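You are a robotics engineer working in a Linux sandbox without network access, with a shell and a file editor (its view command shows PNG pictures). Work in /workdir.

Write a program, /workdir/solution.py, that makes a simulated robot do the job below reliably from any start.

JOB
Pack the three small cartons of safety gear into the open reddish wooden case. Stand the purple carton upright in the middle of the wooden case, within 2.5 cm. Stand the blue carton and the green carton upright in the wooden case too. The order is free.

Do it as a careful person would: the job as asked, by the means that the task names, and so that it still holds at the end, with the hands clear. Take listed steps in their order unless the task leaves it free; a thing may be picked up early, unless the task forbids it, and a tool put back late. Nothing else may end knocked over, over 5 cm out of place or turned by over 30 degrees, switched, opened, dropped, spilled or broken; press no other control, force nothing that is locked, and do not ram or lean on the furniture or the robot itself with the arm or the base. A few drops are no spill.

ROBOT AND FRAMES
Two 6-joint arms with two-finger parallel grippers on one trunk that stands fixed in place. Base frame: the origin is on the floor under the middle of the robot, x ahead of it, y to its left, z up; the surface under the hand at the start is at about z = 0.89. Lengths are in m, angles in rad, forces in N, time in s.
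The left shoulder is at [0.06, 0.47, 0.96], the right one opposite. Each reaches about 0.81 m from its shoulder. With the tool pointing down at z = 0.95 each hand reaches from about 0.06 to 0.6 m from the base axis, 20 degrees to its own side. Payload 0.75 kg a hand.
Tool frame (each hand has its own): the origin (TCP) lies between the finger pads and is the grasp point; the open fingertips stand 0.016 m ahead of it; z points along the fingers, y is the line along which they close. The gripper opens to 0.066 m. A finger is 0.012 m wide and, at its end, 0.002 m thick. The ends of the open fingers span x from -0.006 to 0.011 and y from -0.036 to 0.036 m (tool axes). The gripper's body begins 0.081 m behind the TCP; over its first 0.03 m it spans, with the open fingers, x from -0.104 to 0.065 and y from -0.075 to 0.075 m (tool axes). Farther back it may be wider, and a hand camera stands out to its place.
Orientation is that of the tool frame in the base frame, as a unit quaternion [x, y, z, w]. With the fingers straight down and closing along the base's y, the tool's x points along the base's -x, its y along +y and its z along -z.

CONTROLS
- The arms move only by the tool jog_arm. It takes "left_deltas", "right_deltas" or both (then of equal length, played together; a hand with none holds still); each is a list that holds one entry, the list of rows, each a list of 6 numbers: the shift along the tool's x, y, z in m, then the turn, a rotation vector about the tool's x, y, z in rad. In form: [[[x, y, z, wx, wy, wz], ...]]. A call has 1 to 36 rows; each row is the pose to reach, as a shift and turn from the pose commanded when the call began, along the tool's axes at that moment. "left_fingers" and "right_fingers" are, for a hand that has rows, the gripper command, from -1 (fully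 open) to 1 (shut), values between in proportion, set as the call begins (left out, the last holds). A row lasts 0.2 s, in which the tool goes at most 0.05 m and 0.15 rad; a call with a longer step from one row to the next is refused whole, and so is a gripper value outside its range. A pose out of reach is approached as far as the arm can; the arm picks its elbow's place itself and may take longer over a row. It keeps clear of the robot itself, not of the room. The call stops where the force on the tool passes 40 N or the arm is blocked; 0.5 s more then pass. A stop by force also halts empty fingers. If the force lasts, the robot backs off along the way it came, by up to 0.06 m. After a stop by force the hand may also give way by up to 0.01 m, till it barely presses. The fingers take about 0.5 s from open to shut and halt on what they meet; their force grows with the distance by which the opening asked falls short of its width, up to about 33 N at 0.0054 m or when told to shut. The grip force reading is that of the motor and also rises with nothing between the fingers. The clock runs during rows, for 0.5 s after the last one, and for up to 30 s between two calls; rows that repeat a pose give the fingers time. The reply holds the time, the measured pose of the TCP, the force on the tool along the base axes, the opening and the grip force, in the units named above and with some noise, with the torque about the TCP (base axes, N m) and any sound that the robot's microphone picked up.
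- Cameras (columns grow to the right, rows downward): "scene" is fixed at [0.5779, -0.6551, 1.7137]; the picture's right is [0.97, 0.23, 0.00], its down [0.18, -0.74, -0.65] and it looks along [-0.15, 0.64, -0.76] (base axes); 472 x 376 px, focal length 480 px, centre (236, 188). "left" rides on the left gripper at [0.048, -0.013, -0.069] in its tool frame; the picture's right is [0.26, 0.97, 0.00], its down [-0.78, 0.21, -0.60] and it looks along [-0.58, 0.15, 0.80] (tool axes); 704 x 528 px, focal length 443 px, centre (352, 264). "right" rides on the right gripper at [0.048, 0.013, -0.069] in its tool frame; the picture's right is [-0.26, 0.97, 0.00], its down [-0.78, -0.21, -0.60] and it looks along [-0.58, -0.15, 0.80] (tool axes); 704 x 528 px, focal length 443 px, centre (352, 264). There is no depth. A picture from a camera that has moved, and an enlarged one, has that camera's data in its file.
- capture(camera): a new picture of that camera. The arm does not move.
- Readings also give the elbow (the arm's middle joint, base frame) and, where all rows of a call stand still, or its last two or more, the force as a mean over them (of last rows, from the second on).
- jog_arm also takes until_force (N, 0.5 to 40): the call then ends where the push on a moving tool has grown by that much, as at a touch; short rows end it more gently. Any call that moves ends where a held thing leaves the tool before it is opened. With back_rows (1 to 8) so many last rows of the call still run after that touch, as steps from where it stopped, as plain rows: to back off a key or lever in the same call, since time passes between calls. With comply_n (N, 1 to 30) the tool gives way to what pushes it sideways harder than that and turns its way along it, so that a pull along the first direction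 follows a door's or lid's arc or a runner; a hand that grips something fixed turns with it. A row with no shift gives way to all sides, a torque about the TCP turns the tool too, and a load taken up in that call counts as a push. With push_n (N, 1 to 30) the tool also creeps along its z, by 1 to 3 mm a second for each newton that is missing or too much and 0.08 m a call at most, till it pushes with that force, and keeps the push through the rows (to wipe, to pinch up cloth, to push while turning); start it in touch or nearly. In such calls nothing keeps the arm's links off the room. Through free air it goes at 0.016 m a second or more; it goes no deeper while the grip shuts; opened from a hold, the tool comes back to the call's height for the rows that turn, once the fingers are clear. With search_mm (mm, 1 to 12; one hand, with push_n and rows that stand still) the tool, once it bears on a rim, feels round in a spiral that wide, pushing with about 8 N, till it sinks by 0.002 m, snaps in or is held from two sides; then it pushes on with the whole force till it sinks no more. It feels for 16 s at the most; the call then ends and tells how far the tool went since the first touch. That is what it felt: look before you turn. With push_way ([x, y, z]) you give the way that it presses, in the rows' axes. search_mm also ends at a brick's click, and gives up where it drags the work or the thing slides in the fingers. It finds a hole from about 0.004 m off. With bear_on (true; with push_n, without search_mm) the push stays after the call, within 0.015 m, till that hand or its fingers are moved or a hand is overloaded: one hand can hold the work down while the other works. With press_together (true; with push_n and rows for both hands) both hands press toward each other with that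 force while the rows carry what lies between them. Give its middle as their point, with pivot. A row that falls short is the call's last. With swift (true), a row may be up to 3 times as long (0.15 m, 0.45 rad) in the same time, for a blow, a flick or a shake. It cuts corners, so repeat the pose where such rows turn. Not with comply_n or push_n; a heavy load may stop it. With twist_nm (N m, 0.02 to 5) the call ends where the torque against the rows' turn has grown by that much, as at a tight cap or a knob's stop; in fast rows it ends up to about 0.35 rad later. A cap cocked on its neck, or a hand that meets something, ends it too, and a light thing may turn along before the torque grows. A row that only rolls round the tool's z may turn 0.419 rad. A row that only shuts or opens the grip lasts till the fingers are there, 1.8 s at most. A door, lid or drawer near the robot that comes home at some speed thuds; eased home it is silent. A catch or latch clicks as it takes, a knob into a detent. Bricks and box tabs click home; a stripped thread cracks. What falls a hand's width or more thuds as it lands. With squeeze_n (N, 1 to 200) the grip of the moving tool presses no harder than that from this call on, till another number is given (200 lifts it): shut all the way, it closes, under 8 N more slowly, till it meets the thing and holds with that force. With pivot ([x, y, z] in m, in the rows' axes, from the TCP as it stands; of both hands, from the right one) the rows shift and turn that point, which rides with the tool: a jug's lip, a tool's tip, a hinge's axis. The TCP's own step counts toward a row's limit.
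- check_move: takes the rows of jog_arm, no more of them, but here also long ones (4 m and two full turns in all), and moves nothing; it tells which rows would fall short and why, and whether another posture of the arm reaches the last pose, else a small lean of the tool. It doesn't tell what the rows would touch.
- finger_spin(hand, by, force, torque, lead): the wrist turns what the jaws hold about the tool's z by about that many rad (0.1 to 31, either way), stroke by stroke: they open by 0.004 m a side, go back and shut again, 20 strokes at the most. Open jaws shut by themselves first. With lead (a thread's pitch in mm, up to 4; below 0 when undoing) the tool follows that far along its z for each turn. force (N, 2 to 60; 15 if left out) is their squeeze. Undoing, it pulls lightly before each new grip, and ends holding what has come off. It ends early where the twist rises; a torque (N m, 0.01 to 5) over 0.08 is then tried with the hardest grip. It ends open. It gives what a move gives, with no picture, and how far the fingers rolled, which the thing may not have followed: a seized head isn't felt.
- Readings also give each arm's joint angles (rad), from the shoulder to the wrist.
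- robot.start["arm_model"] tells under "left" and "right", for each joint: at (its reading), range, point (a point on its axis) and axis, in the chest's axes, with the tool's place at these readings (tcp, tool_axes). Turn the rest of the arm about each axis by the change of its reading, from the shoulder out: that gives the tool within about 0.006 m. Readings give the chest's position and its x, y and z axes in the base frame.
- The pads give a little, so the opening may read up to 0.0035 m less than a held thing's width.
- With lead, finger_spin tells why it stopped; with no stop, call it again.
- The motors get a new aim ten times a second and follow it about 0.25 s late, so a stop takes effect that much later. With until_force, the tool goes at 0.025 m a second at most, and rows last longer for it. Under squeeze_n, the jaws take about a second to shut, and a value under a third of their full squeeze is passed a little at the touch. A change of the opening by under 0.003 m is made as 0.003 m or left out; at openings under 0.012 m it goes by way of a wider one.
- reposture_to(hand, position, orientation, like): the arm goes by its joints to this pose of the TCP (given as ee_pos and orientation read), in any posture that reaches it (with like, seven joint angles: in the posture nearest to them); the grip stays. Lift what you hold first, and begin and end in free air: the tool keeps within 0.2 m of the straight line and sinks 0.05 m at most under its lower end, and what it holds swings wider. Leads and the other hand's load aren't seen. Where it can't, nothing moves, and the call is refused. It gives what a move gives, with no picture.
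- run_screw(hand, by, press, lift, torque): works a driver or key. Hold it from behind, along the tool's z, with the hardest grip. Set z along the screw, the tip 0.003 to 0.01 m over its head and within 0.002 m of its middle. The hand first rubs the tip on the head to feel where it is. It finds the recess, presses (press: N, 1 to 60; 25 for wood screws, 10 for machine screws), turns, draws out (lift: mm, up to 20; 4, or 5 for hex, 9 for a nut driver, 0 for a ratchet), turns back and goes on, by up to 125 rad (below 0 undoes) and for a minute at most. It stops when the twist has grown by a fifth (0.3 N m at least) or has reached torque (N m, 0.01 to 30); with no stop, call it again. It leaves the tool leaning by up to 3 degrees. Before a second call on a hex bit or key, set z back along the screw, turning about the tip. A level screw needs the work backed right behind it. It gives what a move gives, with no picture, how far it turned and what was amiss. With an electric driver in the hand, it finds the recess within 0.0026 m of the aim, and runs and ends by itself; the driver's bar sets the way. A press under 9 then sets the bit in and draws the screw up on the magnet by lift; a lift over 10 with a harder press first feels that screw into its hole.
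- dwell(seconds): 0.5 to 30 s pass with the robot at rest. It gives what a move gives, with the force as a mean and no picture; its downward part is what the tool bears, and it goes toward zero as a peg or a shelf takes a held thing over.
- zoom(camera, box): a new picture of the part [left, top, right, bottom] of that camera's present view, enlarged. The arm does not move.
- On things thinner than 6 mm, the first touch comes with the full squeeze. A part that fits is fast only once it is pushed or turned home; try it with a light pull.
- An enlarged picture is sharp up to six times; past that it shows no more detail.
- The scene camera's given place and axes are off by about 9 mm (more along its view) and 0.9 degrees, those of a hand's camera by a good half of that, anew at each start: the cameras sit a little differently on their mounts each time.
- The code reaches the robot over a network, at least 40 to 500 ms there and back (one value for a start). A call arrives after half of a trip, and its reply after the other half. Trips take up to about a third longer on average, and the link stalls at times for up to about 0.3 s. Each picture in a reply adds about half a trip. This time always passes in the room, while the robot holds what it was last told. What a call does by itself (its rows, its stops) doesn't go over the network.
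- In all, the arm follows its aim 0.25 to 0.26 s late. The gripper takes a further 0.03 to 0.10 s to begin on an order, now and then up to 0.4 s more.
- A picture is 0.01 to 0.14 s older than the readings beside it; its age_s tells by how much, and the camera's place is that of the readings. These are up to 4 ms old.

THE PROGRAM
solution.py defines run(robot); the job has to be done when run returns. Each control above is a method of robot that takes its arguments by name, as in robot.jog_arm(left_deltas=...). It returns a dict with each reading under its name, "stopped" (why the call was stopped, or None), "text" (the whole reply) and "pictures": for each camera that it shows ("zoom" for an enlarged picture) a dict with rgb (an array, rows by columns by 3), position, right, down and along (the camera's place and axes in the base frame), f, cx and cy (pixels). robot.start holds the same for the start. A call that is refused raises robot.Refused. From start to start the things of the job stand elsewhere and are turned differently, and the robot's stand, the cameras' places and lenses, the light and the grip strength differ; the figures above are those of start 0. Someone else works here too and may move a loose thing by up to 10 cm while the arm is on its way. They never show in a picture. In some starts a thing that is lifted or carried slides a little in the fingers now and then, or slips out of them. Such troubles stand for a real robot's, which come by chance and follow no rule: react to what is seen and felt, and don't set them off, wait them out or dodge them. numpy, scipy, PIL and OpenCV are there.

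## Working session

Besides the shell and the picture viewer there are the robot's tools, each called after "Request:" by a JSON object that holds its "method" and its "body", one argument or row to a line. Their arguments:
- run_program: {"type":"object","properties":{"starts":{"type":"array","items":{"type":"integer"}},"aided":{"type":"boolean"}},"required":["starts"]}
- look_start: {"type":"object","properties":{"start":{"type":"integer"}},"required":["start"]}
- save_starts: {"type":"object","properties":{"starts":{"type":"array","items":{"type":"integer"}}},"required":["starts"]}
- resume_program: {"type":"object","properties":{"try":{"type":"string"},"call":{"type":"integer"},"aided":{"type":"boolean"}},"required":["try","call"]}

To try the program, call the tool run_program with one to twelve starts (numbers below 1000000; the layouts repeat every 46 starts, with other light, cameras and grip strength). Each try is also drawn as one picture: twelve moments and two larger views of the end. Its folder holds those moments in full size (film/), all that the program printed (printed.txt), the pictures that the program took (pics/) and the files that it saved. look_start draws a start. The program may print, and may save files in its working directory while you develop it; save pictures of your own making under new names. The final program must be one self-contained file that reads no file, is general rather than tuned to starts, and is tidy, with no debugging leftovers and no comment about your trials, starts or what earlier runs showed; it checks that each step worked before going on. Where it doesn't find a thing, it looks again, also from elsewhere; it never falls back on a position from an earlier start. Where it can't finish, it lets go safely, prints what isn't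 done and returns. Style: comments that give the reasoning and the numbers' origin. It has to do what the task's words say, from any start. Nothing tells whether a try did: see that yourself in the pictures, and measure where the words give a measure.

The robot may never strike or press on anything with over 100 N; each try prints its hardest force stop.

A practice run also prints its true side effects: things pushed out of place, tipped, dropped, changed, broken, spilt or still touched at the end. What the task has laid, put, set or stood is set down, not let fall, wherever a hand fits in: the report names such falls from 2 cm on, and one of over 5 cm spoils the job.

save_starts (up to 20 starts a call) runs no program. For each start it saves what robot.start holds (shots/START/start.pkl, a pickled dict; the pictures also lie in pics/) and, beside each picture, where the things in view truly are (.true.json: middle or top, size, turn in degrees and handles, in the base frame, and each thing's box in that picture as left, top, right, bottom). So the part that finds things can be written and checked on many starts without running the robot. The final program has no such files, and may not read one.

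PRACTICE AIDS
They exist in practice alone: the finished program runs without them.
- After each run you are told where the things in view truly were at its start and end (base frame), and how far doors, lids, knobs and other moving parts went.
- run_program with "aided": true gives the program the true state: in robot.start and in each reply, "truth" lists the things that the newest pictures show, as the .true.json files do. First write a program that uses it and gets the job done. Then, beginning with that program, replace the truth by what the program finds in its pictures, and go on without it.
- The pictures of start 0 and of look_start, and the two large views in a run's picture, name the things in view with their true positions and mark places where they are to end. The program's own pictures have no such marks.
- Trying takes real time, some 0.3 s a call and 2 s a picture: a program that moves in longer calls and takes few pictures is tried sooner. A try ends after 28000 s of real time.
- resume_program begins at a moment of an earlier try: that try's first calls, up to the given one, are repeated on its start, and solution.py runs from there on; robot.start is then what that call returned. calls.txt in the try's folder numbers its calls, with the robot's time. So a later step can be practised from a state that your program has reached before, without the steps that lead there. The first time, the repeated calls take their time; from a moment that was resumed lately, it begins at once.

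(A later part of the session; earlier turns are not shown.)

```bash
cd /workdir; tail -c 6000 /tmp/bash_jobs.1000/e936f387d288/stdout; echo ------; tail -c 1500 /tmp/bash_jobs.1000/e936f387d288/stderr; wc -l /tmp/{o1,n1,o2,n2}.txt
```

```text
plain
016_start22 rel med 2.8 p90 3.2 | abs med 8.2 	rel med 2.7 p90 3.0 | abs med 7.9 | 
016_start37 rel med 2.9 p90 3.8 | abs med 2.6 	rel med 2.9 p90 3.7 | abs med 2.7 | 
016_start38 rel med 2.5 p90 3.8 | abs med 10.1 	rel med 2.1 p90 3.8 | abs med 11.5 | 7s:g 48s:g
016_start39 rel med 1.0 p90 1.4 | abs med 9.2 	rel med 1.0 p90 1.5 | abs med 9.1 | 
016_start40 rel med 2.6 p90 3.9 | abs med 4.9 	rel med 2.8 p90 3.9 | abs med 5.3 | 
016_start42 rel med 1.6 p90 2.6 | abs med 7.7 	rel med 1.6 p90 2.6 | abs med 7.7 | 
016_start43 rel med 5.2 p90 5.8 | abs med 11.5 	rel med 5.2 p90 5.7 | abs med 11.4 | 
016_start44 rel med 1.7 p90 2.3 | abs med 2.4 	rel med 1.7 p90 2.2 | abs med 2.4 | 
016_start45 rel med 0.7 p90 1.2 | abs med 8.0 	rel med 0.7 p90 1.2 | abs med 8.2 | 
016_start48 rel med 5.0 p90 5.7 | abs med 10.4 	rel med 5.0 p90 5.8 | abs med 10.4 | 
016_start69 rel med 0.9 p90 1.1 | abs med 3.4 	rel med 0.9 p90 1.1 | abs med 3.4 | 
016_start82 rel med 2.0 p90 3.3 | abs med 7.4 	rel med 2.7 p90 4.7 | abs med 7.1 | 
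023_start40 rel med 2.7 p90 3.7 | abs med 5.2 	rel med 2.8 p90 3.7 | abs med 5.2 | 
023_start44 rel med 2.2 p90 2.9 | abs med 4.0 	rel med 2.1 p90 2.9 | abs med 3.9 | 
023_start69 rel med 0.8 p90 1.1 | abs med 3.0 	rel med 0.8 p90 1.1 | abs med 3.1 | 
030_start205 rel med 2.6 p90 3.5 | abs med 5.8 	rel med 2.7 p90 5.3 | abs med 5.8 | 70s:p
030_start209 rel med 1.5 p90 2.3 | abs med 5.6 	rel med 1.5 p90 2.3 | abs med 5.6 | 
030_start210 rel med 1.0 p90 1.8 | abs med 4.2 	rel med 4.5 p90 5.1 | abs med 4.6 | 7s:g
030_start224 rel med 3.1 p90 4.1 | abs med 5.3 	rel med 3.1 p90 4.1 | abs med 5.3 | 
030_start226 rel med 2.2 p90 5.2 | abs med 6.6 	rel med 2.3 p90 7.1 | abs med 6.3 | 100r:g
030_start232 rel med 4.9 p90 5.5 | abs med 10.6 	rel med 4.9 p90 5.5 | abs med 10.6 | 
030_start234 rel med 1.6 p90 2.0 | abs med 4.0 	rel med 3.3 p90 4.4 | abs med 3.7 | 48r:b 89s:p
030_start235 rel med 1.2 p90 1.8 | abs med 7.3 	rel med 1.2 p90 2.3 | abs med 7.5 | 7s:p
030_start239 rel med 1.0 p90 1.7 | abs med 7.0 	rel med 1.0 p90 1.7 | abs med 7.0 | 
030_start69 rel med 1.1 p90 1.4 | abs med 3.6 	rel med 1.1 p90 1.4 | abs med 3.6 | 
injected
016_start22 rel med 14.0 p90 15.0 | abs med 9.7 	rel med 2.7 p90 3.1 | abs med 10.0 | 10s:c
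016_start37 rel med 7.5 p90 8.8 | abs med 4.4 	rel med 2.8 p90 3.1 | abs med 2.2 | 10s:c
016_start38 rel med 6.9 p90 14.7 | abs med 15.4 	rel med 2.5 p90 2.8 | abs med 10.5 | 7s:g 11s:p
016_start39 rel med 11.0 p90 23.6 | abs med 18.7 	rel med 1.4 p90 1.8 | abs med 8.0 | 10s:c
016_start40 rel med 6.5 p90 8.2 | abs med 4.3 	rel med 3.9 p90 4.6 | abs med 7.0 | 10s:c
016_start42 rel med 12.7 p90 13.6 | abs med 13.0 	rel med 2.1 p90 2.8 | abs med 8.9 | 11s:c
016_start43 rel med 7.3 p90 8.3 | abs med 7.5 	rel med 5.4 p90 6.0 | abs med 7.7 | 10s:c
016_start44 rel med 9.8 p90 10.2 | abs med 3.7 	rel med 2.3 p90 2.8 | abs med 3.2 | 10s:c
016_start45 rel med 16.5 p90 21.8 | abs med 14.3 	rel med 0.9 p90 1.8 | abs med 8.2 | 10s:c
016_start48 rel med 31.3 p90 35.8 | abs med 13.4 	rel med 3.4 p90 3.5 | abs med 8.6 | 10s:c
016_start69 rel med 3.1 p90 7.7 | abs med 4.0 	rel med 1.1 p90 2.1 | abs med 3.3 | 10s:c
016_start82 rel med 10.1 p90 46.8 | abs med 7.1 	rel med 2.4 p90 3.0 | abs med 7.3 | 10s:c
023_start40 rel med 19.1 p90 19.7 | abs med 9.9 	rel med 3.4 p90 4.0 | abs med 6.0 | 10s:c
023_start44 rel med 13.1 p90 14.2 | abs med 15.4 	rel med 1.8 p90 2.7 | abs med 3.5 | 10s:c
023_start69 rel med 15.5 p90 19.1 | abs med 7.3 	rel med 1.3 p90 1.6 | abs med 4.4 | 10s:c
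030_start205 rel med 11.6 p90 21.8 | abs med 7.9 	rel med 6.0 p90 6.4 | abs med 5.5 | 10s:c
030_start209 rel med 13.3 p90 14.2 | abs med 9.2 	rel med 1.6 p90 2.3 | abs med 4.6 | 11s:c
030_start210 rel med 22.5 p90 25.9 | abs med 11.6 	rel med 5.7 p90 6.0 | abs med 5.0 | 7s:g 10s:c
030_start224 rel med 11.5 p90 36.0 | abs med 7.2 	rel med 3.4 p90 4.4 | abs med 5.5 | 10s:c
030_start226 rel med 6.9 p90 7.5 | abs med 10.2 	rel med 2.5 p90 4.2 | abs med 9.7 | 11s:c 50r:p
030_start232 rel med 11.8 p90 12.0 | abs med 9.0 	rel med 3.7 p90 4.5 | abs med 9.9 | 10s:c
030_start234 rel med 26.4 p90 29.0 | abs med 18.2 	rel med 2.6 p90 4.6 | abs med 4.9 | 10s:c 48r:b
030_start235 rel med 30.4 p90 33.0 | abs med 13.3 	rel med 1.9 p90 3.2 | abs med 7.2 | 7s:p 10s:c
030_start239 rel med 19.1 p90 30.1 | abs med 9.5 	rel med 1.5 p90 2.1 | abs med 7.9 | 10s:c
030_start69 rel med 7.2 p90 11.5 | abs med 5.4 	rel med 1.3 p90 2.0 | abs med 5.3 | 10s:c
------
  25 /tmp/o1.txt
  25 /tmp/n1.txt
  25 /tmp/o2.txt
  25 /tmp/n2.txt
 100 total
```

```bash
cd /workdir; cat dev/mk.sh; cat dev/lock.py; wc -l src/*
```

```text
#!/bin/bash
# core.py: the clean program; solution.py: with "dbg", plus the practice logging
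cd /workdir; cat src/[0-9]_*.py > dev/core.py
if [ "$1" = dbg ]; then cat dev/core.py dev/dbg.py $2 > solution.py; elif [ "$1" = clean ]; then cp dev/core.py solution.py; fi
"""replay runs; report alarms and the spread of the standing things' errors (what is not common to all)"""
import sys;sys.path.insert(0,'dev')
import replay as R
from replay import *
import os
C0=World.contradicts
def go(run,inject=None,verbose=False,upto=130):
    rows=[];al=[];A=[]
    def c(self,cam,n,p):
        r=(not os.environ.get('OLD')) and C0(self,cam,n,p)
        if r: A.append(n)
        return r
    World.contradicts=c
    def each(k,cam,W,seen,T,before):
        if A: al.append(f'{k}{cam[0]}:{A[0][0]}');A.clear()
        if inject is not None and k==7:
            g=np.random.default_rng(inject)
            for h in SIDE: W.mean[W.slot['joints',h]]+=g.normal(size=6)*np.array([1,.4,.4,1.2,.8,1.5])*DEG
            for n in THINGS: W.mean[W.slot[n]]+=g.normal(size=6)*[.012,.012,0,0,0,2*DEG]
        e=np.array([(W.pose(n)[:3,3]-T[n]['centre'])[:2] for n in W.known() if n in T])
        if k>=7 and len(e)>2: rows.append((k,norm(e-np.median(e,0),axis=1).max()*1e3,norm(e,axis=1).mean()*1e3))
        if verbose: print(k,cam,line(W,seen,T),'ALARM' if al and al[-1]==f'{k}{cam[0]}' else '')
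        if k>upto: raise StopIteration
    try: replay(run,quiet=True,each=each)
    except StopIteration: pass
    r=np.array(rows);late=r[r[:,0]>=20]
    print(run,'rel med %.1f p90 %.1f | abs med %.1f |'%(np.median(late[:,1]),np.percentile(late[:,1],90),np.median(late[:,2])),' '.join(al),flush=True)
if __name__=='__main__':
    if sys.argv[1]=='v': go(sys.argv[2],verbose=True,upto=60)
    elif sys.argv[1]=='i':
        for k,r in enumerate(sys.argv[2:]): go(r,inject=k,upto=60)
    else:
        for r in sys.argv[1:]: go(r)
  206 src/1_geometry.py
  333 src/2_vision.py
  330 src/3_world.py
  210 src/4_plan.py
  194 src/5_arm.py
  304 src/6_job.py
 1577 total
```

```bash
cd /workdir; cat src/1_geometry.py src/2_vision.py
```

```text
"""Pack three cartons upright into the wooden case, the purple one in its middle.

The readings are some degrees off, so the program keeps one estimate (a Kalman filter) of
the things' poses together with the errors of the joints and of the cameras, and feeds it
with the outlines of the cartons, the case and its own fingers. A small search picks the
order, the arm, the lean of the hand and the spot for each carton. Every step is checked in
a new picture, and the plan is made anew from what is seen.

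Poses are 4 x 4 matrices in the base frame; lengths are in m and angles in rad.
"""
import functools
import itertools
from collections import namedtuple

import cv2
import numpy as np
from numpy.linalg import inv, norm
from scipy.spatial.transform import Rotation

# ---------------------------------------------------------------------------- the things

BENCH = 0.89                                # height of the work surface
CARTON = np.array([0.075, 0.040, 0.100])    # width, thickness, height; only 0.040 fits the jaws
BORDER = 0.006                              # strip of colour round the label on a carton's top
CASE = np.array([0.200, 0.280, 0.070])      # outside measures
WALL = 0.010                                # thickness of the case's walls and floor
FLOOR = BENCH + WALL
RIM = BENCH + CASE[2]
CARTONS = ("purple", "blue", "green")
THINGS = ("case",) + CARTONS
SIZE = {"case": CASE, **{name: CARTON for name in CARTONS}}

# ----------------------------------------------------------------------------- the robot

SIDE = {"left": 1, "right": -1}
OTHER = {"left": "right", "right": "left"}
# Link measures: robot.start["arm_model"] with every joint turned back to zero.
SHOULDER = {hand: np.array([0.06, 0.47 * side, 0.96]) for hand, side in SIDE.items()}
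UPPER_ARM = np.array([0.0596, 0.0, 0.3])
FOREARM = 0.3
HAND = 0.2
# The stretched arm puts the wrist 0.606 from the shoulder. The straighter the elbow, the more
# of the joints' friction is read as a force along the arm: up to 35 N with the wrist at 0.575,
# and the 40 N that stop a move from 0.585 on.
REACH = 0.575
JAWS = 0.066
DEG = np.pi / 180


def shift(xyz):
    xyz = np.asarray(xyz, float)
    pose = np.tile(np.eye(4), xyz.shape[:-1] + (1, 1))
    pose[..., :3, 3] = xyz
    return pose


def turn(axis, angle):
    """Turn about the axis "x", "y" or "z"."""
    angle = np.asarray(angle, float)
    i, j = {"x": (1, 2), "y": (2, 0), "z": (0, 1)}[axis]
    pose = np.tile(np.eye(4), angle.shape + (1, 1))
    pose[..., i, i] = pose[..., j, j] = np.cos(angle)
    pose[..., j, i] = np.sin(angle)
    pose[..., i, j] = -np.sin(angle)
    return pose


HALF_TURNS = turn("z", [0, np.pi])


def to_pose(step):
    """Pose from a shift and a rotation vector, the form of jog_arm's rows."""
    step = np.asarray(step, float)
    pose = shift(step[..., :3])
    pose[..., :3, :3] = Rotation.from_rotvec(step[..., 3:]).as_matrix()
    return pose


def to_step(pose):
    spin = Rotation.from_matrix(pose[..., :3, :3]).as_rotvec()
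    return np.concatenate([pose[..., :3, 3], spin], -1)


def apply(pose, points):
    return points @ np.swapaxes(pose[..., :3, :3], -1, -2) + pose[..., None, :3, 3]


def wrap(angle):
    return (angle + np.pi) % (2 * np.pi) - np.pi


def yaw_of(pose):
    """Heading of a carton or a hand, read from its y axis, which stays about level in both."""
    return np.arctan2(-pose[..., 0, 1], pose[..., 1, 1])


def lean_of(pose):
    """How far a hand's fingers lean from straight down towards its heading."""
    return np.arctan2(-pose[..., 2, 0], -pose[..., 2, 2])


def hand_pose(xyz, heading, lean, bank=0):
    """Fingers down, then leant so that they point towards the heading. The line along which
    the jaws close is level, or rises by the bank."""
    return shift(xyz) @ turn("z", heading) @ turn("x", bank) @ turn("y", np.pi - lean)


def joints_of(hand, reply):
    """The six moving joints, with the left arm's mirrored ones signed like the right's."""
    side = -SIDE[hand]
    return np.array(reply[hand + "_joint angles"])[[0, 1, 3, 4, 5, 6]] * [side, 1, 1, side, 1, side]


def forward(hand, q):
    q = np.moveaxis(np.asarray(q), -1, 0)
    return (shift(SHOULDER[hand]) @ turn("z", q[0]) @ turn("y", q[1]) @ shift(UPPER_ARM)
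            @ turn("y", q[2]) @ shift([0, 0, FOREARM])
            @ turn("z", q[3]) @ turn("y", q[4]) @ turn("z", q[5]) @ shift([0, 0, HAND]))


def wrist_of(hand, pose):
    return pose[..., :3, 3] - HAND * pose[..., :3, 2] - SHOULDER[hand]


def inverse(hand, pose):
    """Joints for a pose, elbow up and wrist bent downward; too far gives a straight arm."""
    wrist = wrist_of(hand, pose)
    upper, crank = norm(UPPER_ARM), np.arctan2(UPPER_ARM[0], UPPER_ARM[2])
    cosine = ((wrist ** 2).sum(-1) - upper ** 2 - FOREARM ** 2) / (2 * upper * FOREARM)
    bend = np.arccos(np.clip(cosine, -1, 1))
    waist = np.arctan2(wrist[..., 1], wrist[..., 0])
    shoulder = (np.arctan2(norm(wrist[..., :2], axis=-1), wrist[..., 2]) - crank
                - np.arctan2(FOREARM * np.sin(bend), upper + FOREARM * np.cos(bend)))
    rest = turn("y", -(shoulder + bend + crank)) @ turn("z", -waist) @ pose
    return np.stack([waist, shoulder, bend + crank,
                     np.arctan2(rest[..., 1, 2], rest[..., 0, 2]),
                     np.arccos(np.clip(rest[..., 2, 2], -1, 1)),
                     np.arctan2(rest[..., 2, 1], -rest[..., 2, 0])], -1)


def joint_room(q):
    """Least angle left to a joint's end. The ends are arm_model's, less 5 degrees for the
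    joints' errors; the wrist also keeps from stretching, where its two rolls line up, and
    from turning over."""
    low = np.array([-120, -99, 20, -120, 15, -168]) * DEG
    high = np.array([120, 65, 165, 120, 121, 168]) * DEG
    return np.minimum(q - low, high - q).min(-1)


def within_reach(hand, pose):
    """The pose, with the hand leant away from the shoulder as far as the wrist lies out of
    reach. That keeps the TCP in its place; what 25 degrees leave over, it is drawn in."""
    line, fingers = pose[..., :3, 3] - SHOULDER[hand], pose[..., :3, 2]
    span = norm(line, axis=-1, keepdims=True)
    bent = np.arccos(np.clip((line * fingers).sum(-1, keepdims=True) / span, -1, 1))
    most = np.arccos(np.clip((span ** 2 + HAND ** 2 - REACH ** 2) / (2 * span * HAND), -1, 1))
    axis = np.cross(fingers, line)
    spin = axis / (norm(axis, axis=-1, keepdims=True) + 1e-12) * np.clip(bent - most, 0, 25 * DEG)
    pose = pose.copy()
    pose[..., :3, :3] = Rotation.from_rotvec(spin).as_matrix() @ pose[..., :3, :3]
    wrist = wrist_of(hand, pose)
    out = norm(wrist[..., :2], axis=-1, keepdims=True)
    excess = np.maximum(out - np.sqrt(np.maximum(REACH ** 2 - wrist[..., 2:] ** 2, 0.01)), 0)
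    return shift(-wrist * [1, 1, 0] * excess / out) @ pose


def finger_section(z, opening):
    """Corners (low x, high x, inner y, outer y) of the finger on the +y side at this z.
    A finger is a wedge; the two sections were measured in the hand cameras' pictures."""
    tip = np.array([-0.0022, 0.0076, 0.0, 0.0022])          # at z = 0.0164
    root = np.array([-0.0217, 0.0195, 0.0052, 0.0255])      # at z = -0.040
    return tip + (root - tip) * (0.0164 - z) / 0.0564 + np.array([0, 0, 0.5, 0.5]) * opening


def gripper_balls(opening):
    """The hand as balls (x, y, z, radius in the tool frame), within the stated spans."""
    balls = []
    for z in (0.016, 0.004, -0.008, -0.02, -0.035, -0.05, -0.065):
        low, high, _, outer = finger_section(z, opening)
        across = (low, high) if z > -0.01 else (low, (low + high) / 2, high)
        balls += [(x, side * outer, z, 0) for x in across for side in (1, -1)]
    balls += [(x, y, -0.094, 0.014) for x in (-0.022, 0.022)
              for y in (-0.064, -0.032, 0, 0.032, 0.064)]                   # the jaws' rail
    balls += [(0.054, y, -0.078, 0.012) for y in (-0.013, 0.013)]           # the camera
    balls += [(-0.075, 0, -0.1, 0.034)]                                     # block opposite it
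    balls += [(0, 0, z, 0.036) for z in (-0.13, -0.165, -0.2)]              # the wrist
    return np.array(balls)


def case_walls(pose):
    """The four walls as (pose, size)."""
    walls = []
    for axis, side in itertools.product((0, 1), (1, -1)):
        size = CASE.copy()
        size[axis] = WALL
        walls.append((pose @ shift(side * (CASE - size) / 2), size))
    return walls


def in_case(case, xyz):
    return bool((np.abs(apply(inv(case), np.array([xyz]))[0, :2]) < CASE[:2] / 2 - WALL).all())


def half_height(pose, size=CARTON):
    return np.abs(pose[..., 2, :3]) @ size / 2


# -------------------------------------------------------------------------------- seeing

def chroma(rgb):
    """Log ratios red/green and blue/green, which shade changes little, and log brightness.
    The 6 added to each channel keeps the grain of dark pixels from counting as colour."""
    level = np.log(rgb + np.float32(6))
    return level[..., 0] - level[..., 1], level[..., 2] - level[..., 1], level.mean(-1)


def tint(rgb, name):
    """Above zero where a colour is the thing's. Grey and plywood lie along a line from
    (0, 0) to (0.5, -0.9) in the two ratios; each bound runs between that line and the thing."""
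    r, b, light = chroma(rgb)
    if name == "green":
        return np.minimum(-r - 0.35 * b - 0.15, -b - 0.05)
    if name == "purple":
        return np.minimum(np.minimum(r + b - 0.5, b + 0.15), r - 0.2)
    if name == "blue":
        return np.minimum(np.minimum(b - r - 0.07, 0.5 - r - b), 0.15 - r)
    # Both woods redden in the shade, so the case's bound moves with the brightness.
    return np.minimum(r + 0.35 * b + 0.1 * (light - 4) - 0.32, -b - 0.15)


def red_gain(rgb):
    """Makes up for a camera's colour cast: the plywood, which is most of what is wooden in a
    view of the bench, should lie 0.115 under the case's bound."""
    rgb = cv2.GaussianBlur(rgb.astype(np.float32), (0, 0), 2)
    plywood = tint(rgb, "case")[(chroma(rgb)[1] < -0.3) & (rgb.max(-1) > 50)]
    plywood = plywood[np.abs(plywood + 0.115) < 0.15]
    return np.exp(-np.median(plywood) - 0.115) if len(plywood) > 1000 else 1


def box_edges():
    """The unit box's twelve edges: both ends and the normals of the two faces that meet."""
    rows = []
    for axis, a, b in itertools.product(range(3), (1, -1), (1, -1)):
        one, two = a * np.eye(3)[(axis + 1) % 3], b * np.eye(3)[(axis + 2) % 3]
        along = np.cross(one, two)
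        rows.append(((one + two - along) / 2, (one + two + along) / 2, one, two))
    return np.array(rows).transpose(1, 0, 2)


EDGE_FROM, EDGE_TO, FACE_A, FACE_B = box_edges()


def eye_of(view):
    """The camera's place in a thing's frame. A view is the thing's pose in the camera's."""
    return -np.einsum("...ij,...i->...j", view[..., :3, :3], view[..., :3, 3])


def outline_signs(eye, size):
    """Per edge: 0 unless just one of its faces is seen, else the sense in which it runs round
    the outline."""
    return ((eye @ FACE_B.T > np.abs(FACE_B) @ size / 2).astype(int)
            - (eye @ FACE_A.T > np.abs(FACE_A) @ size / 2))


def blocked(points, boxes):
    """Which points (camera frame) lie behind one of the boxes (view, size)."""
    hit = np.zeros(len(points), bool)
    for view, size in boxes:
        back = inv(view)
        eye, ray = back[:3, 3], points @ back[:3, :3].T + 1e-9
        a, b = (-size / 2 - eye) / ray, (size / 2 - eye) / ray
        enter, leave = np.minimum(a, b).max(1), np.maximum(a, b).min(1)
        hit |= (enter < leave) & (leave > 0) & (enter < 1 - 0.004 / norm(points, axis=1))
    return hit


def best_sample(score, spread, rng, rounds=8, count=250):
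    """Cross-entropy search: the step that scores best, drawn at first with this covariance."""
    mean = np.zeros(6)
    for _ in range(rounds):
        steps = rng.multivariate_normal(mean, spread, count, check_valid="ignore")
        steps[0] = mean
        best = steps[np.argsort(-score(steps))[:count // 10]]
        spread = (best - mean).T @ (best - mean) / len(best) + 0.03 * spread
        mean = best.mean(0)
    return mean


class Match(namedtuple("Match", "points normals pixels weights")):
    """Model points, each with the outward normal and the pixel of the edge found for it."""

    def misses(self, picture, view):
        return ((picture.project(apply(view, self.points)) - self.pixels) * self.normals).sum(-1)

    def normal_equations(self, picture, view):
        miss = self.misses(picture, view)
        slope = (self.misses(picture, view @ to_pose(1e-5 * np.eye(6))) - miss) / 1e-5
        return (slope * self.weights) @ slope.T, (slope * self.weights) @ miss


# view: the fitted pose. surprise: its squared distance from the expected one, in sigmas.
# agree: share of the outline in sight that lies on an edge. whole: share of all the outline
# that does. clash: share of the area that is plywood inside it, or its colour just outside.
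Fit = namedtuple("Fit", "view match surprise agree whole clash")


class Picture:
    """One picture, with what is needed to lay a box's or the fingers' outline over it."""

    def __init__(self, shot, shrink=1, red=1):
        self.rgb = cv2.resize(shot["rgb"] * np.float32([red, 1, 1]), None, fx=1 / shrink, fy=1 / shrink,
                              interpolation=cv2.INTER_AREA)
        self.soft = cv2.GaussianBlur(self.rgb, (0, 0), 1.0)
        self.f = shot["f"] / shrink
        self.centre = np.array([shot["cx"], shot["cy"]]) / shrink - 0.5
        self.height, self.width = self.rgb.shape[:2]
        self.hidden = np.zeros((self.height, self.width), bool)
        self.rng = np.random.default_rng(0)

    def project(self, points):
        return points[..., :2] / np.maximum(points[..., 2:], 0.005) * self.f + self.centre

    def inside(self, pixels, border=5):
        return ((pixels > border) & (pixels < [self.width - border, self.height - border])).all(-1)

    @staticmethod
    def sample(image, pixels):
        pixels = np.atleast_2d(pixels.T).T.astype(np.float32)
        return cv2.remap(image, pixels.reshape(len(pixels), -1, 2), None, cv2.INTER_LINEAR,
                         borderMode=cv2.BORDER_REPLICATE)

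    def at(self, mask, pixels):
        spot = np.clip(np.round(pixels), 0, [self.width - 1, self.height - 1]).astype(int)
        return mask[spot[..., 1], spot[..., 0]]

    def fill(self, points):
        """Mask of the convex body with these corners (camera frame)."""
        mask = np.zeros((self.height, self.width), np.uint8)
        points = points[points[:, 2] > 0.005]
        if len(points) > 2:
            corners = np.round(np.clip(self.project(points), -2e4, 2e4)).astype(np.int32)
            cv2.fillConvexPoly(mask, cv2.convexHull(corners), 1)
        return mask

    def fill_box(self, view, size):
        along = np.linspace(0, 1, 12)[:, None, None]
        return self.fill(apply(view, ((EDGE_FROM + along * (EDGE_TO - EDGE_FROM)) * size).reshape(-1, 3)))

    def hide_fingers(self, view, opening, margin):
        mask = np.zeros((self.height, self.width), np.uint8)
        for side in (1, -1):
            corners = []
            for z in np.linspace(0.0164, -0.075, 14):
                low, high, inner, outer = finger_section(z, opening)
                corners += [(x, side * y, z) for x in (low, high) for y in (inner, outer)]
            mask |= self.fill(apply(view, np.array(corners)))
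        self.hidden = cv2.dilate(mask, np.ones((2 * margin + 1,) * 2)) > 0

    def sort_colours(self, views):
        """A mask for each thing, one for plywood and one for the robot's grey and black.
        The views tell where things are expected."""
        self.masks = {}
        speck = np.ones((2, 2) if self.width < 500 else (4, 4))
        for name in THINGS:
            mask = ((tint(self.soft, name) > 0) & ~self.hidden).astype(np.uint8)
            mask = cv2.morphologyEx(mask, cv2.MORPH_OPEN, speck)
            if name != "case":
                # A carton is convex, so the hull of its colour takes in its white labels.
                joined = cv2.morphologyEx(mask, cv2.MORPH_CLOSE, np.ones((5, 5)))
                for blob in cv2.findContours(joined, cv2.RETR_EXTERNAL, cv2.CHAIN_APPROX_SIMPLE)[0]:
                    cv2.fillConvexPoly(mask, cv2.convexHull(blob), 1)
                # The label across its front may cut the colour in two.
                if name in views and (pieces := mask & self.fill_box(views[name], CARTON + 0.02)).any():
                    cv2.fillConvexPoly(mask, cv2.convexHull(cv2.findNonZero(pieces)), 1)
            self.masks[name] = mask > 0
        rest = ~np.any([*self.masks.values(), self.hidden], axis=0)
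        self.wood = rest & (chroma(self.soft)[1] < -0.3) & (self.soft.max(-1) > 50)
        self.grey = rest & ~self.wood
        self.blobs = {name: cv2.connectedComponentsWithStats(mask.astype(np.uint8))[1:]
                      for name, mask in self.masks.items()}
        self.sums = {}

    def cover(self, name, views):
        """How well each view covers the thing's colour and spares the bench. Anything else
        might stand in front of it and counts little. By Green's theorem the sum over the
        area is taken along the outline alone, from sums along the rows."""
        if name not in self.sums:
            worth = np.where(self.masks[name], 1, np.where(self.wood, -0.8, -0.15 * ~self.hidden))
            self.sums[name] = np.pad(np.cumsum(worth, 1), ((0, 0), (1, 0)))
        size = SIZE[name]
        a, b = (self.project(apply(views, end * size)) for end in (EDGE_FROM, EDGE_TO))
        top, bottom = (np.clip(end[..., 1], -0.5, self.height - 0.5) for end in (a, b))
        y = top[..., None] + (bottom - top)[..., None] * np.linspace(0.05, 0.95, 10)
        slant = (b[..., 0] - a[..., 0]) / (b[..., 1] - a[..., 1] + 1e-9)
        x = a[..., :1] + (y - a[..., 1:]) * slant[..., None]
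        sums = self.sums[name][np.clip(y + 0.5, 0, self.height - 1).astype(int),
                               np.clip(x + 1, 0, self.width).astype(int)].mean(-1)
        return (sums * (bottom - top) * outline_signs(eye_of(views), size)).sum(-1)

    def outline(self, name, view, screens):
        """Points on the box's outline, about 5 px apart, that the picture could show; their
        outward normals; and the share of the whole outline that each stands for."""
        size = SIZE[name]
        bevel = 0.003 if name == "case" else 0.001      # the edges are slightly rounded
        eye = eye_of(view)
        # Where the strip behind the top label is under 1.5 px wide, the colour ends before it.
        grazing = name != "case" and 0 < (eye[2] - size[2] / 2) * BORDER * self.f < 1.5 * eye @ eye
        signs = outline_signs(eye * [1, 1, not grazing], size)
        points, normals, shares = [np.zeros((0, 3))], [np.zeros((0, 2))], [np.zeros(0)]
        edges = np.flatnonzero(signs)
        for edge in edges:
            front, back = (FACE_A[edge], FACE_B[edge])[::-signs[edge]]
            inset = BORDER * front * (grazing and back[2] > 0)
            a, b = (end[edge] * (size - 2 * bevel) - inset for end in (EDGE_FROM, EDGE_TO))
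            out = np.cross(b - a, a - eye)
            out *= np.sign(out @ (back + 0.1 * front)) / norm(out)
            line = np.linspace(a, b, 150)[5:-5] + bevel * out
            seen = apply(view, line)
            pixels = self.project(seen)
            fine = (seen[:, 2] > 0.015) & self.inside(pixels)
            if fine.sum() < 2:
                continue
            run = norm(pixels[fine] - pixels[fine][0], axis=1)
            _, first, count = np.unique(run // 5, return_index=True, return_counts=True)
            normal = (view[:3, :3] @ out)[:2]
            points.append(line[fine][first])
            normals.append(np.tile(normal / norm(normal), (len(first), 1)))
            shares.append(count / len(line) / len(edges))
        points, normals, shares = map(np.concatenate, (points, normals, shares))
        seen = apply(view, points)
        free = ~blocked(seen, screens) & ~self.at(self.hidden, self.project(seen))
        return points[free], normals[free], shares[free]

    def finger_outline(self, view, opening):
        """The same for the three straight edges that bound each finger in its own camera."""
        points, normals = [], []
        for side in (1, -1):
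            (x0, x1, y0, y1), (u0, u1, v0, v1) = (finger_section(z, opening) for z in (0.0164, -0.015))
            middle = self.project(apply(view, np.array([[0, side * (y0 + 0.004), -0.01]])))[0]
            for a, b, count in (([x1, y1, 0.0164], [u1, v1, -0.015], 18),
                                ([x1, y0, 0.0164], [x0, y0, 0.0164], 7),
                                ([x0, y0, 0.0164], [u0, v0, -0.015], 18)):
                line = np.linspace(a, b, count)[1:-1] * [1, side, 1]
                ends = self.project(apply(view, line[[0, -1]]))
                normal = (ends[1] - ends[0])[::-1] * [1, -1]
                points.append(line)
                normals += [normal * np.sign(normal @ (ends[0] - middle)) / norm(normal)] * len(line)
        points = np.concatenate(points)
        return points, np.array(normals), np.full(len(points), 1 / len(points))

    def find_edges(self, name, pixels, normals, reach):
        """Along each normal, the nearby pixel where the thing's colour ends."""
        offsets = np.arange(-reach - 4, reach + 5)
        lines = pixels[:, None] + normals[:, None] * offsets[:, None]
        colours = np.mean([self.sample(self.rgb, lines + k * (normals[:, ::-1] * [1, -1])[:, None])
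                           for k in range(-2, 3)], axis=0)

        def moved(values, by):
            return values[:, 4 + by:len(offsets) - 4 + by]

        root = np.sqrt(colours + 6)
        slope = np.pad(norm(root[:, 2:] - root[:, :-2], axis=2), ((0, 0), (1, 1)))
        own = np.log(75 / (colours.max(-1) + 10)) / 2 if name == "fingers" else tint(colours, name)
        inner = np.max([moved(own, -k) for k in (1, 2, 3)], axis=0)
        outer = np.minimum(moved(own, 2) + moved(own, 3), moved(own, 3) + moved(own, 4)) / 2
        before, peak, after = (moved(slope, k) for k in (-1, 0, 1))
        ends = (inner - outer > 0.08) & (peak >= before) & (peak >= after)
        if name != "fingers":
            ends &= (inner > -0.02) & (outer < 0.02)
        merit = (ends * np.minimum(inner - outer, 0.4) * np.sqrt(peak)
                 * np.exp(-0.5 * (offsets[4:-4] / reach) ** 2))
        best = np.arange(len(pixels)), merit.argmax(1)
        fraction = (after - before)[best] / np.maximum(2 * (2 * peak - before - after)[best], 1e-3)
        edges = pixels + normals * (offsets[4:-4][best[1]] + np.clip(fraction, -1, 1))[:, None]
        found = (merit[best] > 0.03) & self.inside(edges, 2)
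        return edges, found & ~self.at(self.hidden, edges + 2 * normals)

    def refine(self, name, expected, spread, step, outline):
        """Draw the outline onto the picture's edges, starting at expected @ step."""
        prior = inv(spread)
        for reach in (10, 6, 4, 3):
            view = expected @ to_pose(step)
            points, normals, shares = outline(view)
            if len(points) < 8:
                return None
            pixels = self.project(apply(view, points))
            edges, found = self.find_edges(name, pixels, normals, reach)
            match = Match(points, normals, edges, None)
            for _ in range(3):
                # Neighbouring points share their errors, so each counts as good to 2 px only.
                miss = match.misses(self, view)
                match = match._replace(weights=found / (1 + (3 * miss / reach) ** 2) ** 2 / 2 ** 2)
                stiffness, pull = match.normal_equations(self, view)
                step = step - np.linalg.solve(stiffness + prior, pull + prior @ step)
                view = expected @ to_pose(step)
        on_edge = found & (np.abs(match.misses(self, view)) < 1.5)
        in_sight = on_edge | (name == "fingers")
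        if name != "fingers":
            # Grey well inside the outline is most likely an arm in front of the thing.
            in_sight |= ~(self.at(self.grey, pixels - 3 * normals) & self.at(self.grey, pixels - 6 * normals))
        if on_edge.sum() < 8:
            return None
        return Fit(view, match, step @ prior @ step, on_edge.sum() / in_sight.sum(),
                   shares[on_edge].sum(), 0 if name == "fingers" else self.clash(name, view))

    def clash(self, name, view):
        area = self.fill_box(view, SIZE[name])
        core = cv2.erode(area, np.ones((5, 5))) > 0
        labels = self.blobs[name][0]
        own = np.isin(labels, np.unique(labels[core & self.masks[name]]))
        spilt = own & (cv2.dilate(area, np.ones((7, 7))) == 0)
        wrong = (core & self.wood).sum() + spilt.sum()
        return wrong / max(wrong + (own & ~spilt).sum(), 1)

    def fit(self, name, expected, spread, screens):
        """Fit a box that is expected at a view, with this covariance: by area, then by edges."""
        scale = 0.3 * np.sqrt(self.masks[name].sum() + 400)
        prior = inv(spread)

        def score(steps):
            return (self.cover(name, expected @ to_pose(steps))
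                    - 0.5 * scale * np.einsum("ni,ij,nj->n", steps, prior, steps))

        step = best_sample(score, 2 * spread, self.rng)
        return self.refine(name, expected, spread, step, lambda view: self.outline(name, view, screens))

    def fit_fingers(self, expected, spread, opening):
        dark = -cv2.GaussianBlur(np.log(self.rgb.max(-1) + 10), (0, 0), 3)
        points, normals, _ = self.finger_outline(expected, opening)

        def score(steps):
            pixels = self.project(apply(expected @ to_pose(steps), points))
            contrast = self.sample(dark, pixels - 5 * normals) - self.sample(dark, pixels + 5 * normals)
            return np.clip(contrast, -0.3, 0.8).sum(1)

        step = best_sample(score, 2 * spread, self.rng, count=600)
        return self.refine("fingers", expected, spread, step,
                           lambda view: self.finger_outline(view, opening))
```

```bash
cd /workdir; cat src/3_world.py
```

```text
# -------------------------------------------------------------------------- the estimate

# The three ways in which a carton can rest: upright, on its narrow side and flat.
POSTURES = (np.eye(4), turn("y", np.pi / 2), turn("x", np.pi / 2))
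# Sigmas of a thing's pose, along and about the base's axes: one that rests somewhere near ...
RESTING = np.array([0.03, 0.03, 0.0005, 0.003, 0.003, 20 * DEG])
# ... and, in the tool's axes, one between the pads, which fix y and the turns about x and z.
HELD = np.array([0.004, 0.001, 0.004, 1 * DEG, 6 * DEG, 1 * DEG])
SLIDE = 0.015       # sigma of a slide in the fingers; three or four of them take a carton out
# The cameras' sigmas are the stated ones. The stated 2 to 6 degrees of the hand arise mostly
# in the three small joints of the wrist.
SCENE = np.array([0.007, 0.007, 0.011] + [0.7 * DEG] * 3)
MOUNT = np.array([0.004, 0.004, 0.006] + [0.4 * DEG] * 3)
JOINTS = np.array([0.9, 0.9, 1.0, 2.2, 2.2, 2.5]) * DEG


class World:
    """Kalman filter over the things' poses and the robot's errors, six numbers to a block.

    A thing's block is a small step about its middle, along the axes of the base or of the
    hand that holds it. "play" is what constant joint errors leave unexplained of a hand's
    pose; it starts afresh with each picture.
    """

    def __init__(self, start):
        blocks = ["scene", "play", *THINGS] + [(kind, hand) for kind in ("joints", "mount") for hand in SIDE]
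        self.slot = {block: slice(6 * k, 6 * k + 6) for k, block in enumerate(blocks)}
        self.mean = np.zeros(6 * len(blocks))
        self.spread = np.zeros((len(self.mean),) * 2)
        self.anchor = dict.fromkeys(THINGS)
        self.holder = dict.fromkeys(THINGS)
        self.lying = dict.fromkeys(THINGS, 0)       # odds that a thing lies rather than stands
        self.calibrated = dict.fromkeys(SIDE, False)
        self.given = {camera: self.stated_pose(shot) for camera, shot in start["pictures"].items()}
        self.red = {camera: red_gain(shot["rgb"]) for camera, shot in start["pictures"].items()}
        self.joints, self.opening = {}, {}
        self.read(start)
        self.reset("scene", SCENE)
        for hand in SIDE:
            self.given[hand] = inv(forward(hand, self.joints[hand])) @ self.given[hand]
            self.reset(("mount", hand), MOUNT)
            self.reset(("joints", hand), JOINTS)

    @staticmethod
    def stated_pose(shot):
        pose = shift(shot["position"])
        pose[:3, :3] = Rotation.from_matrix(np.c_[shot["right"], shot["down"], shot["along"]]).as_matrix()
        return pose

    def read(self, reply):
        for hand in SIDE:
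            if hand + "_joint angles" in reply:
                self.joints[hand] = joints_of(hand, reply)
                self.opening[hand] = reply[hand + "_opening"]

    def reset(self, block, sigmas):
        slot = self.slot[block]
        self.mean[slot] = 0
        self.spread[slot, :] = self.spread[:, slot] = 0
        self.loosen(block, sigmas)

    def loosen(self, block, sigmas):
        slot = self.slot[block]
        self.spread[slot, slot] += np.diag(np.square(sigmas))

    def block(self, block, state=None):
        return (self.mean if state is None else state)[..., self.slot[block]]

    def tool(self, hand, state=None):
        """Where the hand truly is."""
        return forward(hand, self.joints[hand] + self.block(("joints", hand), state))

    def camera(self, camera, state=None):
        if camera == "scene":
            return self.given[camera] @ to_pose(self.block("scene", state))
        return (self.tool(camera, state) @ to_pose(self.block("play", state)) @ self.given[camera]
                @ to_pose(self.block(("mount", camera), state)))

    def local(self, name, state=None):
        """A thing's pose in the frame of the base, or of the hand that holds it."""
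        middle = self.anchor[name][:3, 3]
        return shift(middle) @ to_pose(self.block(name, state)) @ shift(-middle) @ self.anchor[name]

    def pose(self, name, state=None):
        if self.holder[name] is None:
            return self.local(name, state)
        return (self.tool(self.holder[name], state) @ to_pose(self.block("play", state))
                @ self.local(name, state))

    def known(self):
        return [name for name in THINGS if self.anchor[name] is not None]

    def missing(self):
        return [name for name in THINGS if self.anchor[name] is None]

    def standing(self, but=None):
        return {name: self.pose(name) for name in self.known() if name != but and not self.holder[name]}

    def view(self, camera, name, state=None):
        if name == "fingers":
            return inv(self.given[camera] @ to_pose(self.block(("mount", camera), state)))
        return inv(self.camera(camera, state)) @ self.pose(name, state)

    def linearise(self, camera, name, state):
        """A thing's view, and how that changes with the state."""
        view = self.view(camera, name, state)
        nudged = self.view(camera, name, state + 1e-5 * np.eye(len(state)))
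        return view, to_step(inv(view) @ nudged).T / 1e-5

    def expect(self, camera, name, slack=0):
        view, slope = self.linearise(camera, name, self.mean)
        return view, slope @ (self.spread + slack) @ slope.T + 1e-8 * np.eye(6)

    def absorb(self, camera, name, picture, fit):
        """Iterated Kalman update with the edges of a fit."""
        stiffness, pull = fit.match.normal_equations(picture, fit.view)
        state = self.mean
        for _ in range(3):
            view, slope = self.linearise(camera, name, state)
            gain = self.spread @ slope.T @ inv(np.eye(6) + stiffness @ slope @ self.spread @ slope.T)
            off = to_step(inv(fit.view) @ view) - slope @ (state - self.mean)
            state = self.mean - gain @ (pull + stiffness @ off)
        self.mean = state
        self.spread = self.spread - gain @ stiffness @ slope @ self.spread
        self.spread = (self.spread + self.spread.T) / 2

    def rest(self, name, pose, sigmas=RESTING):
        """Take a thing to rest at about this pose, squarely on the bench or the case's floor."""
        pose = pose.copy()
        axis = np.abs(pose[2, :3]).argmax()
        lean = np.cross(pose[:3, axis] * np.sign(pose[2, axis]), [0, 0, 1])
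        spin = Rotation.from_rotvec(lean * np.arcsin(min(norm(lean), 1)) / (norm(lean) + 1e-12))
        pose[:3, :3] = spin.as_matrix() @ pose[:3, :3]
        packed = name != "case" and "case" in self.known() and in_case(self.pose("case"), pose[:3, 3])
        pose[2, 3] = (FLOOR if packed else BENCH) + half_height(pose, SIZE[name])
        self.anchor[name], self.holder[name] = pose, None
        self.reset(name, sigmas)

    def hold(self, name, hand):
        """Take a carton to be gripped: the pads have centred it and squared it to themselves."""
        pose = inv(self.tool(hand)) @ self.pose(name)
        pose[:3, :3] = Rotation.align_vectors([[0, np.sign(pose[1, 1]), 0]],
                                              [pose[:3, 1]])[0].as_matrix() @ pose[:3, :3]
        pose[1, 3] = 0
        self.anchor[name], self.holder[name], self.lying[name] = pose, hand, 0
        self.reset(name, HELD)

    def allow_slide(self, name):
        """A carton that has been lifted or carried may have slid down and turned."""
        self.loosen(name, HELD * [1, 0.3, 1, 0.3, 1, 0.3])
        down = np.r_[SLIDE * self.tool(self.holder[name])[2, :3], 0, 0, 0]
        self.spread[self.slot[name], self.slot[name]] += np.outer(down, down)

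    def hang_sigma(self, name):
        """How unsure it is how far down a held carton hangs."""
        up = np.r_[self.tool(self.holder[name])[2, :3], 0, 0, 0]
        return np.sqrt(up @ self.spread[self.slot[name], self.slot[name]] @ up)

    def face(self, name, like):
        """A carton looks the same after half a turn: name its axes to match this pose."""
        self.anchor[name] = max(self.anchor[name] @ HALF_TURNS,
                                key=lambda pose: np.trace(pose[:3, :3].T @ like[:3, :3]))

    def forget(self, name):
        """From above, upright and on the narrow side look much alike, so history decides: a
        carton that was dropped may well lie, one that is missed perhaps, and no other."""
        if name != "case":
            self.lying[name] = 1 if self.holder[name] else max(self.lying[name], 0.75)
        self.anchor[name] = self.holder[name] = None

    def doubt(self, name):
        """A thing that was not seen where it should be may have been nudged."""
        self.loosen(name, RESTING / 3)

    def slack(self):
        """The spread to add to an estimate that proves too sure of itself: half of the first
        doubt about the scene camera and the joints, and a nudge to each standing thing."""
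        sigmas = np.zeros(len(self.mean))
        sigmas[self.slot["scene"]] = SCENE / 2
        for hand in SIDE:
            sigmas[self.slot["joints", hand]] = JOINTS / 2
        for name in self.standing():
            sigmas[self.slot[name]] = RESTING / 3
        return np.diag(sigmas ** 2)

    def screens(self, camera, name):
        """The boxes that may hide part of a thing from this camera."""
        boxes = []
        for other in self.known():
            if other != name:
                view = self.view(camera, other)
                boxes += case_walls(view) if other == "case" else [(view, CARTON)]
        return [(view, size + 0.003) for view, size in boxes]

    def prepare(self, camera, shot, shrink):
        picture = Picture(shot, shrink, self.red[camera])
        if camera != "scene":
            picture.hide_fingers(self.view(camera, "fingers"), self.opening[camera],
                                 1 + (4 if self.calibrated[camera] else 24) // shrink)
        picture.sort_colours({name: self.view(camera, name) for name in self.known()})
        return picture

    def observe(self, camera, shot):
        """Bring the estimate up to date with a picture; returns the things that it confirms."""
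        self.reset("play", [0.001] * 3 + [0.2 * DEG] * 3)
        if camera != "scene":
            # The joints' errors drift a little with posture and load.
            self.loosen(("joints", camera), np.array([0.03, 0.04, 0.05, 0.12, 0.12, 0.12]) * DEG)
            self.calibrate(camera, Picture(shot))
        prepared = functools.cache(lambda shrink: self.prepare(camera, shot, shrink))
        picture, seen = prepared(1), []
        order = sorted(THINGS, key=lambda name: -picture.masks[name].sum())
        if any(self.contradicts(camera, name, picture) for name in self.standing()):
            self.spread += self.slack()
        for name in order:
            if name in self.known():
                # Close up, a pixel would be finer than the cartons are true to their shape.
                away = norm(np.maximum(np.abs(eye_of(self.view(camera, name))) - SIZE[name] / 2, 0))
                shrink = 1 if name == "case" or away > 0.12 else 2 if away > 0.06 else 4
                if self.follow(camera, name, prepared(shrink)):
                    seen.append(name)
        for name in order:
            if name not in seen and not self.holder[name]:
                if self.search(camera, name, picture):
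                    seen.append(name)
                elif name in self.known() and self.vacated(camera, name, picture):
                    self.forget(name)
        self.mean[self.slot["play"]] = 0
        return seen

    def calibrate(self, hand, picture):
        """The open fingers' outline tells how the camera sits on the hand."""
        if not self.calibrated[hand] and self.opening[hand] > JAWS - 0.002:
            fit = picture.fit_fingers(*self.expect(hand, "fingers"), JAWS)
            if fit and fit.agree > 0.8 and fit.surprise < 30:
                self.absorb(hand, "fingers", picture, fit)
                self.calibrated[hand] = True

    def contradicts(self, camera, name, picture):
        """Whether much of a thing's outline fits well only where the estimate rules it out.
        One poor fit can bring that about, and the filter would never get over it by itself."""
        if picture.masks[name].sum() < 40:
            return False
        screens = self.screens(camera, name)
        near = picture.fit(name, *self.expect(camera, name), screens)
        if near and near.agree > 0.8 and near.surprise < 25:
            return False
        far = picture.fit(name, *self.expect(camera, name, self.slack()), screens)
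        if not far or far.agree < 0.8 or far.whole < 0.4 or far.clash > 0.12 or far.surprise > 25:
            return False
        return not near or near.surprise >= 25 or near.whole < 0.75 * far.whole

    def follow(self, camera, name, picture):
        """Look for a thing where it is expected. Chance exceeds a surprise of 25 (six degrees
        of freedom) less than once in a thousand times; beyond that the thing has moved."""
        if picture.masks[name].sum() < 40:
            return False
        fit = picture.fit(name, *self.expect(camera, name), self.screens(camera, name))
        if not fit or fit.surprise > 25 or fit.agree < 0.6 or fit.clash > 0.15:
            return False
        # The less a pose was expected, the more of the outline has to speak for it.
        if fit.whole < 0.1 + 0.015 * fit.surprise:
            return False
        self.absorb(camera, name, picture, fit)
        return True

    def search(self, camera, name, picture):
        """Look for a thing wherever its colour shows on the bench. A new pose is taken only
        if much of the outline is seen and no other pose explains the picture as well."""
        eye = self.camera(camera)
        labels, stats, centres = picture.blobs[name]
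        # Colour that the thing does not explain, if it is where it was thought to be.
        stray = picture.masks[name].copy()
        if name in self.known():
            stray &= cv2.dilate(picture.fill_box(self.view(camera, name), SIZE[name]), np.ones((7, 7))) == 0
        before = self.anchor[name], self.mean.copy(), self.spread.copy()
        sigmas = RESTING * ([2, 2, 1, 1, 1, 1] if name == "case" else [1, 1, 8, 1, 1, 1])
        spots = []
        for blob in 1 + np.argsort(-stats[1:, cv2.CC_STAT_AREA])[:4]:
            ray = eye[:3, :3] @ np.r_[(centres[blob] - picture.centre) / picture.f, 1]
            depth = (BENCH + 0.05 - eye[2, 3]) / min(ray[2], -1e-3)
            spot = eye[:3, 3] + depth * ray
            # It must show at least half as much as the smallest face.
            area = stats[blob, cv2.CC_STAT_AREA] * (depth / picture.f) ** 2
            if (self.plausible(name, spot) and area > np.sort(SIZE[name])[:2].prod() / 2
                    and stray[labels == blob].mean() > 0.1):
                spots.append(spot)
        fits = []
        for posture in POSTURES if self.lying[name] else POSTURES[:1]:
            odds = 1 if posture is POSTURES[0] else self.lying[name]
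            for spot, yaw in itertools.product(spots, np.arange(4) * np.pi / 4):
                self.rest(name, shift(spot) @ turn("z", yaw) @ posture, sigmas)
                fit = picture.fit(name, *self.expect(camera, name), self.screens(camera, name))
                if fit and fit.surprise < 30 and fit.clash < 0.12:
                    fits.append((odds * fit.agree * np.sqrt(fit.whole) - fit.clash, fit))
        self.anchor[name], self.mean, self.spread = before
        if not fits:
            return False
        merit, best = max(fits, key=lambda entry: entry[0])
        rival = max((other for other, fit in fits if self.differ(fit.view, best.view)), default=0)
        if best.agree < 0.7 or best.whole < 0.4 or rival > 0.9 * merit:
            return False
        self.rest(name, eye @ best.view)
        self.absorb(camera, name, picture, best)
        return True

    def plausible(self, name, spot):
        """In the arms' range, and not much over the stated 0.1 from where the thing was."""
        if name in self.known():
            return norm((spot - self.pose(name)[:3, 3])[:2]) < 0.2
        return 0.15 < spot[0] < 0.95 and abs(spot[1]) < 0.6

    @staticmethod
    def differ(one, other):
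        """Whether two poses of a box differ by more than noise and the box's symmetry."""
        between = inv(one) @ other
        return norm(between[:3, 3]) > 0.03 or np.abs(np.diag(between)[:3]).min() < np.cos(20 * DEG)

    def vacated(self, camera, name, picture):
        """Whether the picture shows bare wood where the thing was thought to be."""
        inner = np.array(list(itertools.product(np.linspace(-0.4, 0.4, 5), repeat=3))) * SIZE[name]
        points = apply(self.view(camera, name), inner)
        pixels = picture.project(points)
        pixels = pixels[(points[:, 2] > 0.02) & picture.inside(pixels)
                        & ~blocked(points, self.screens(camera, name))]
        bare = picture.wood if name == "case" else picture.wood | picture.masks["case"]
        count, own = picture.at(bare, pixels).sum(), picture.at(picture.masks[name], pixels).sum()
        return count > 25 and count > 0.6 * len(pixels) and own < 0.1 * count
```

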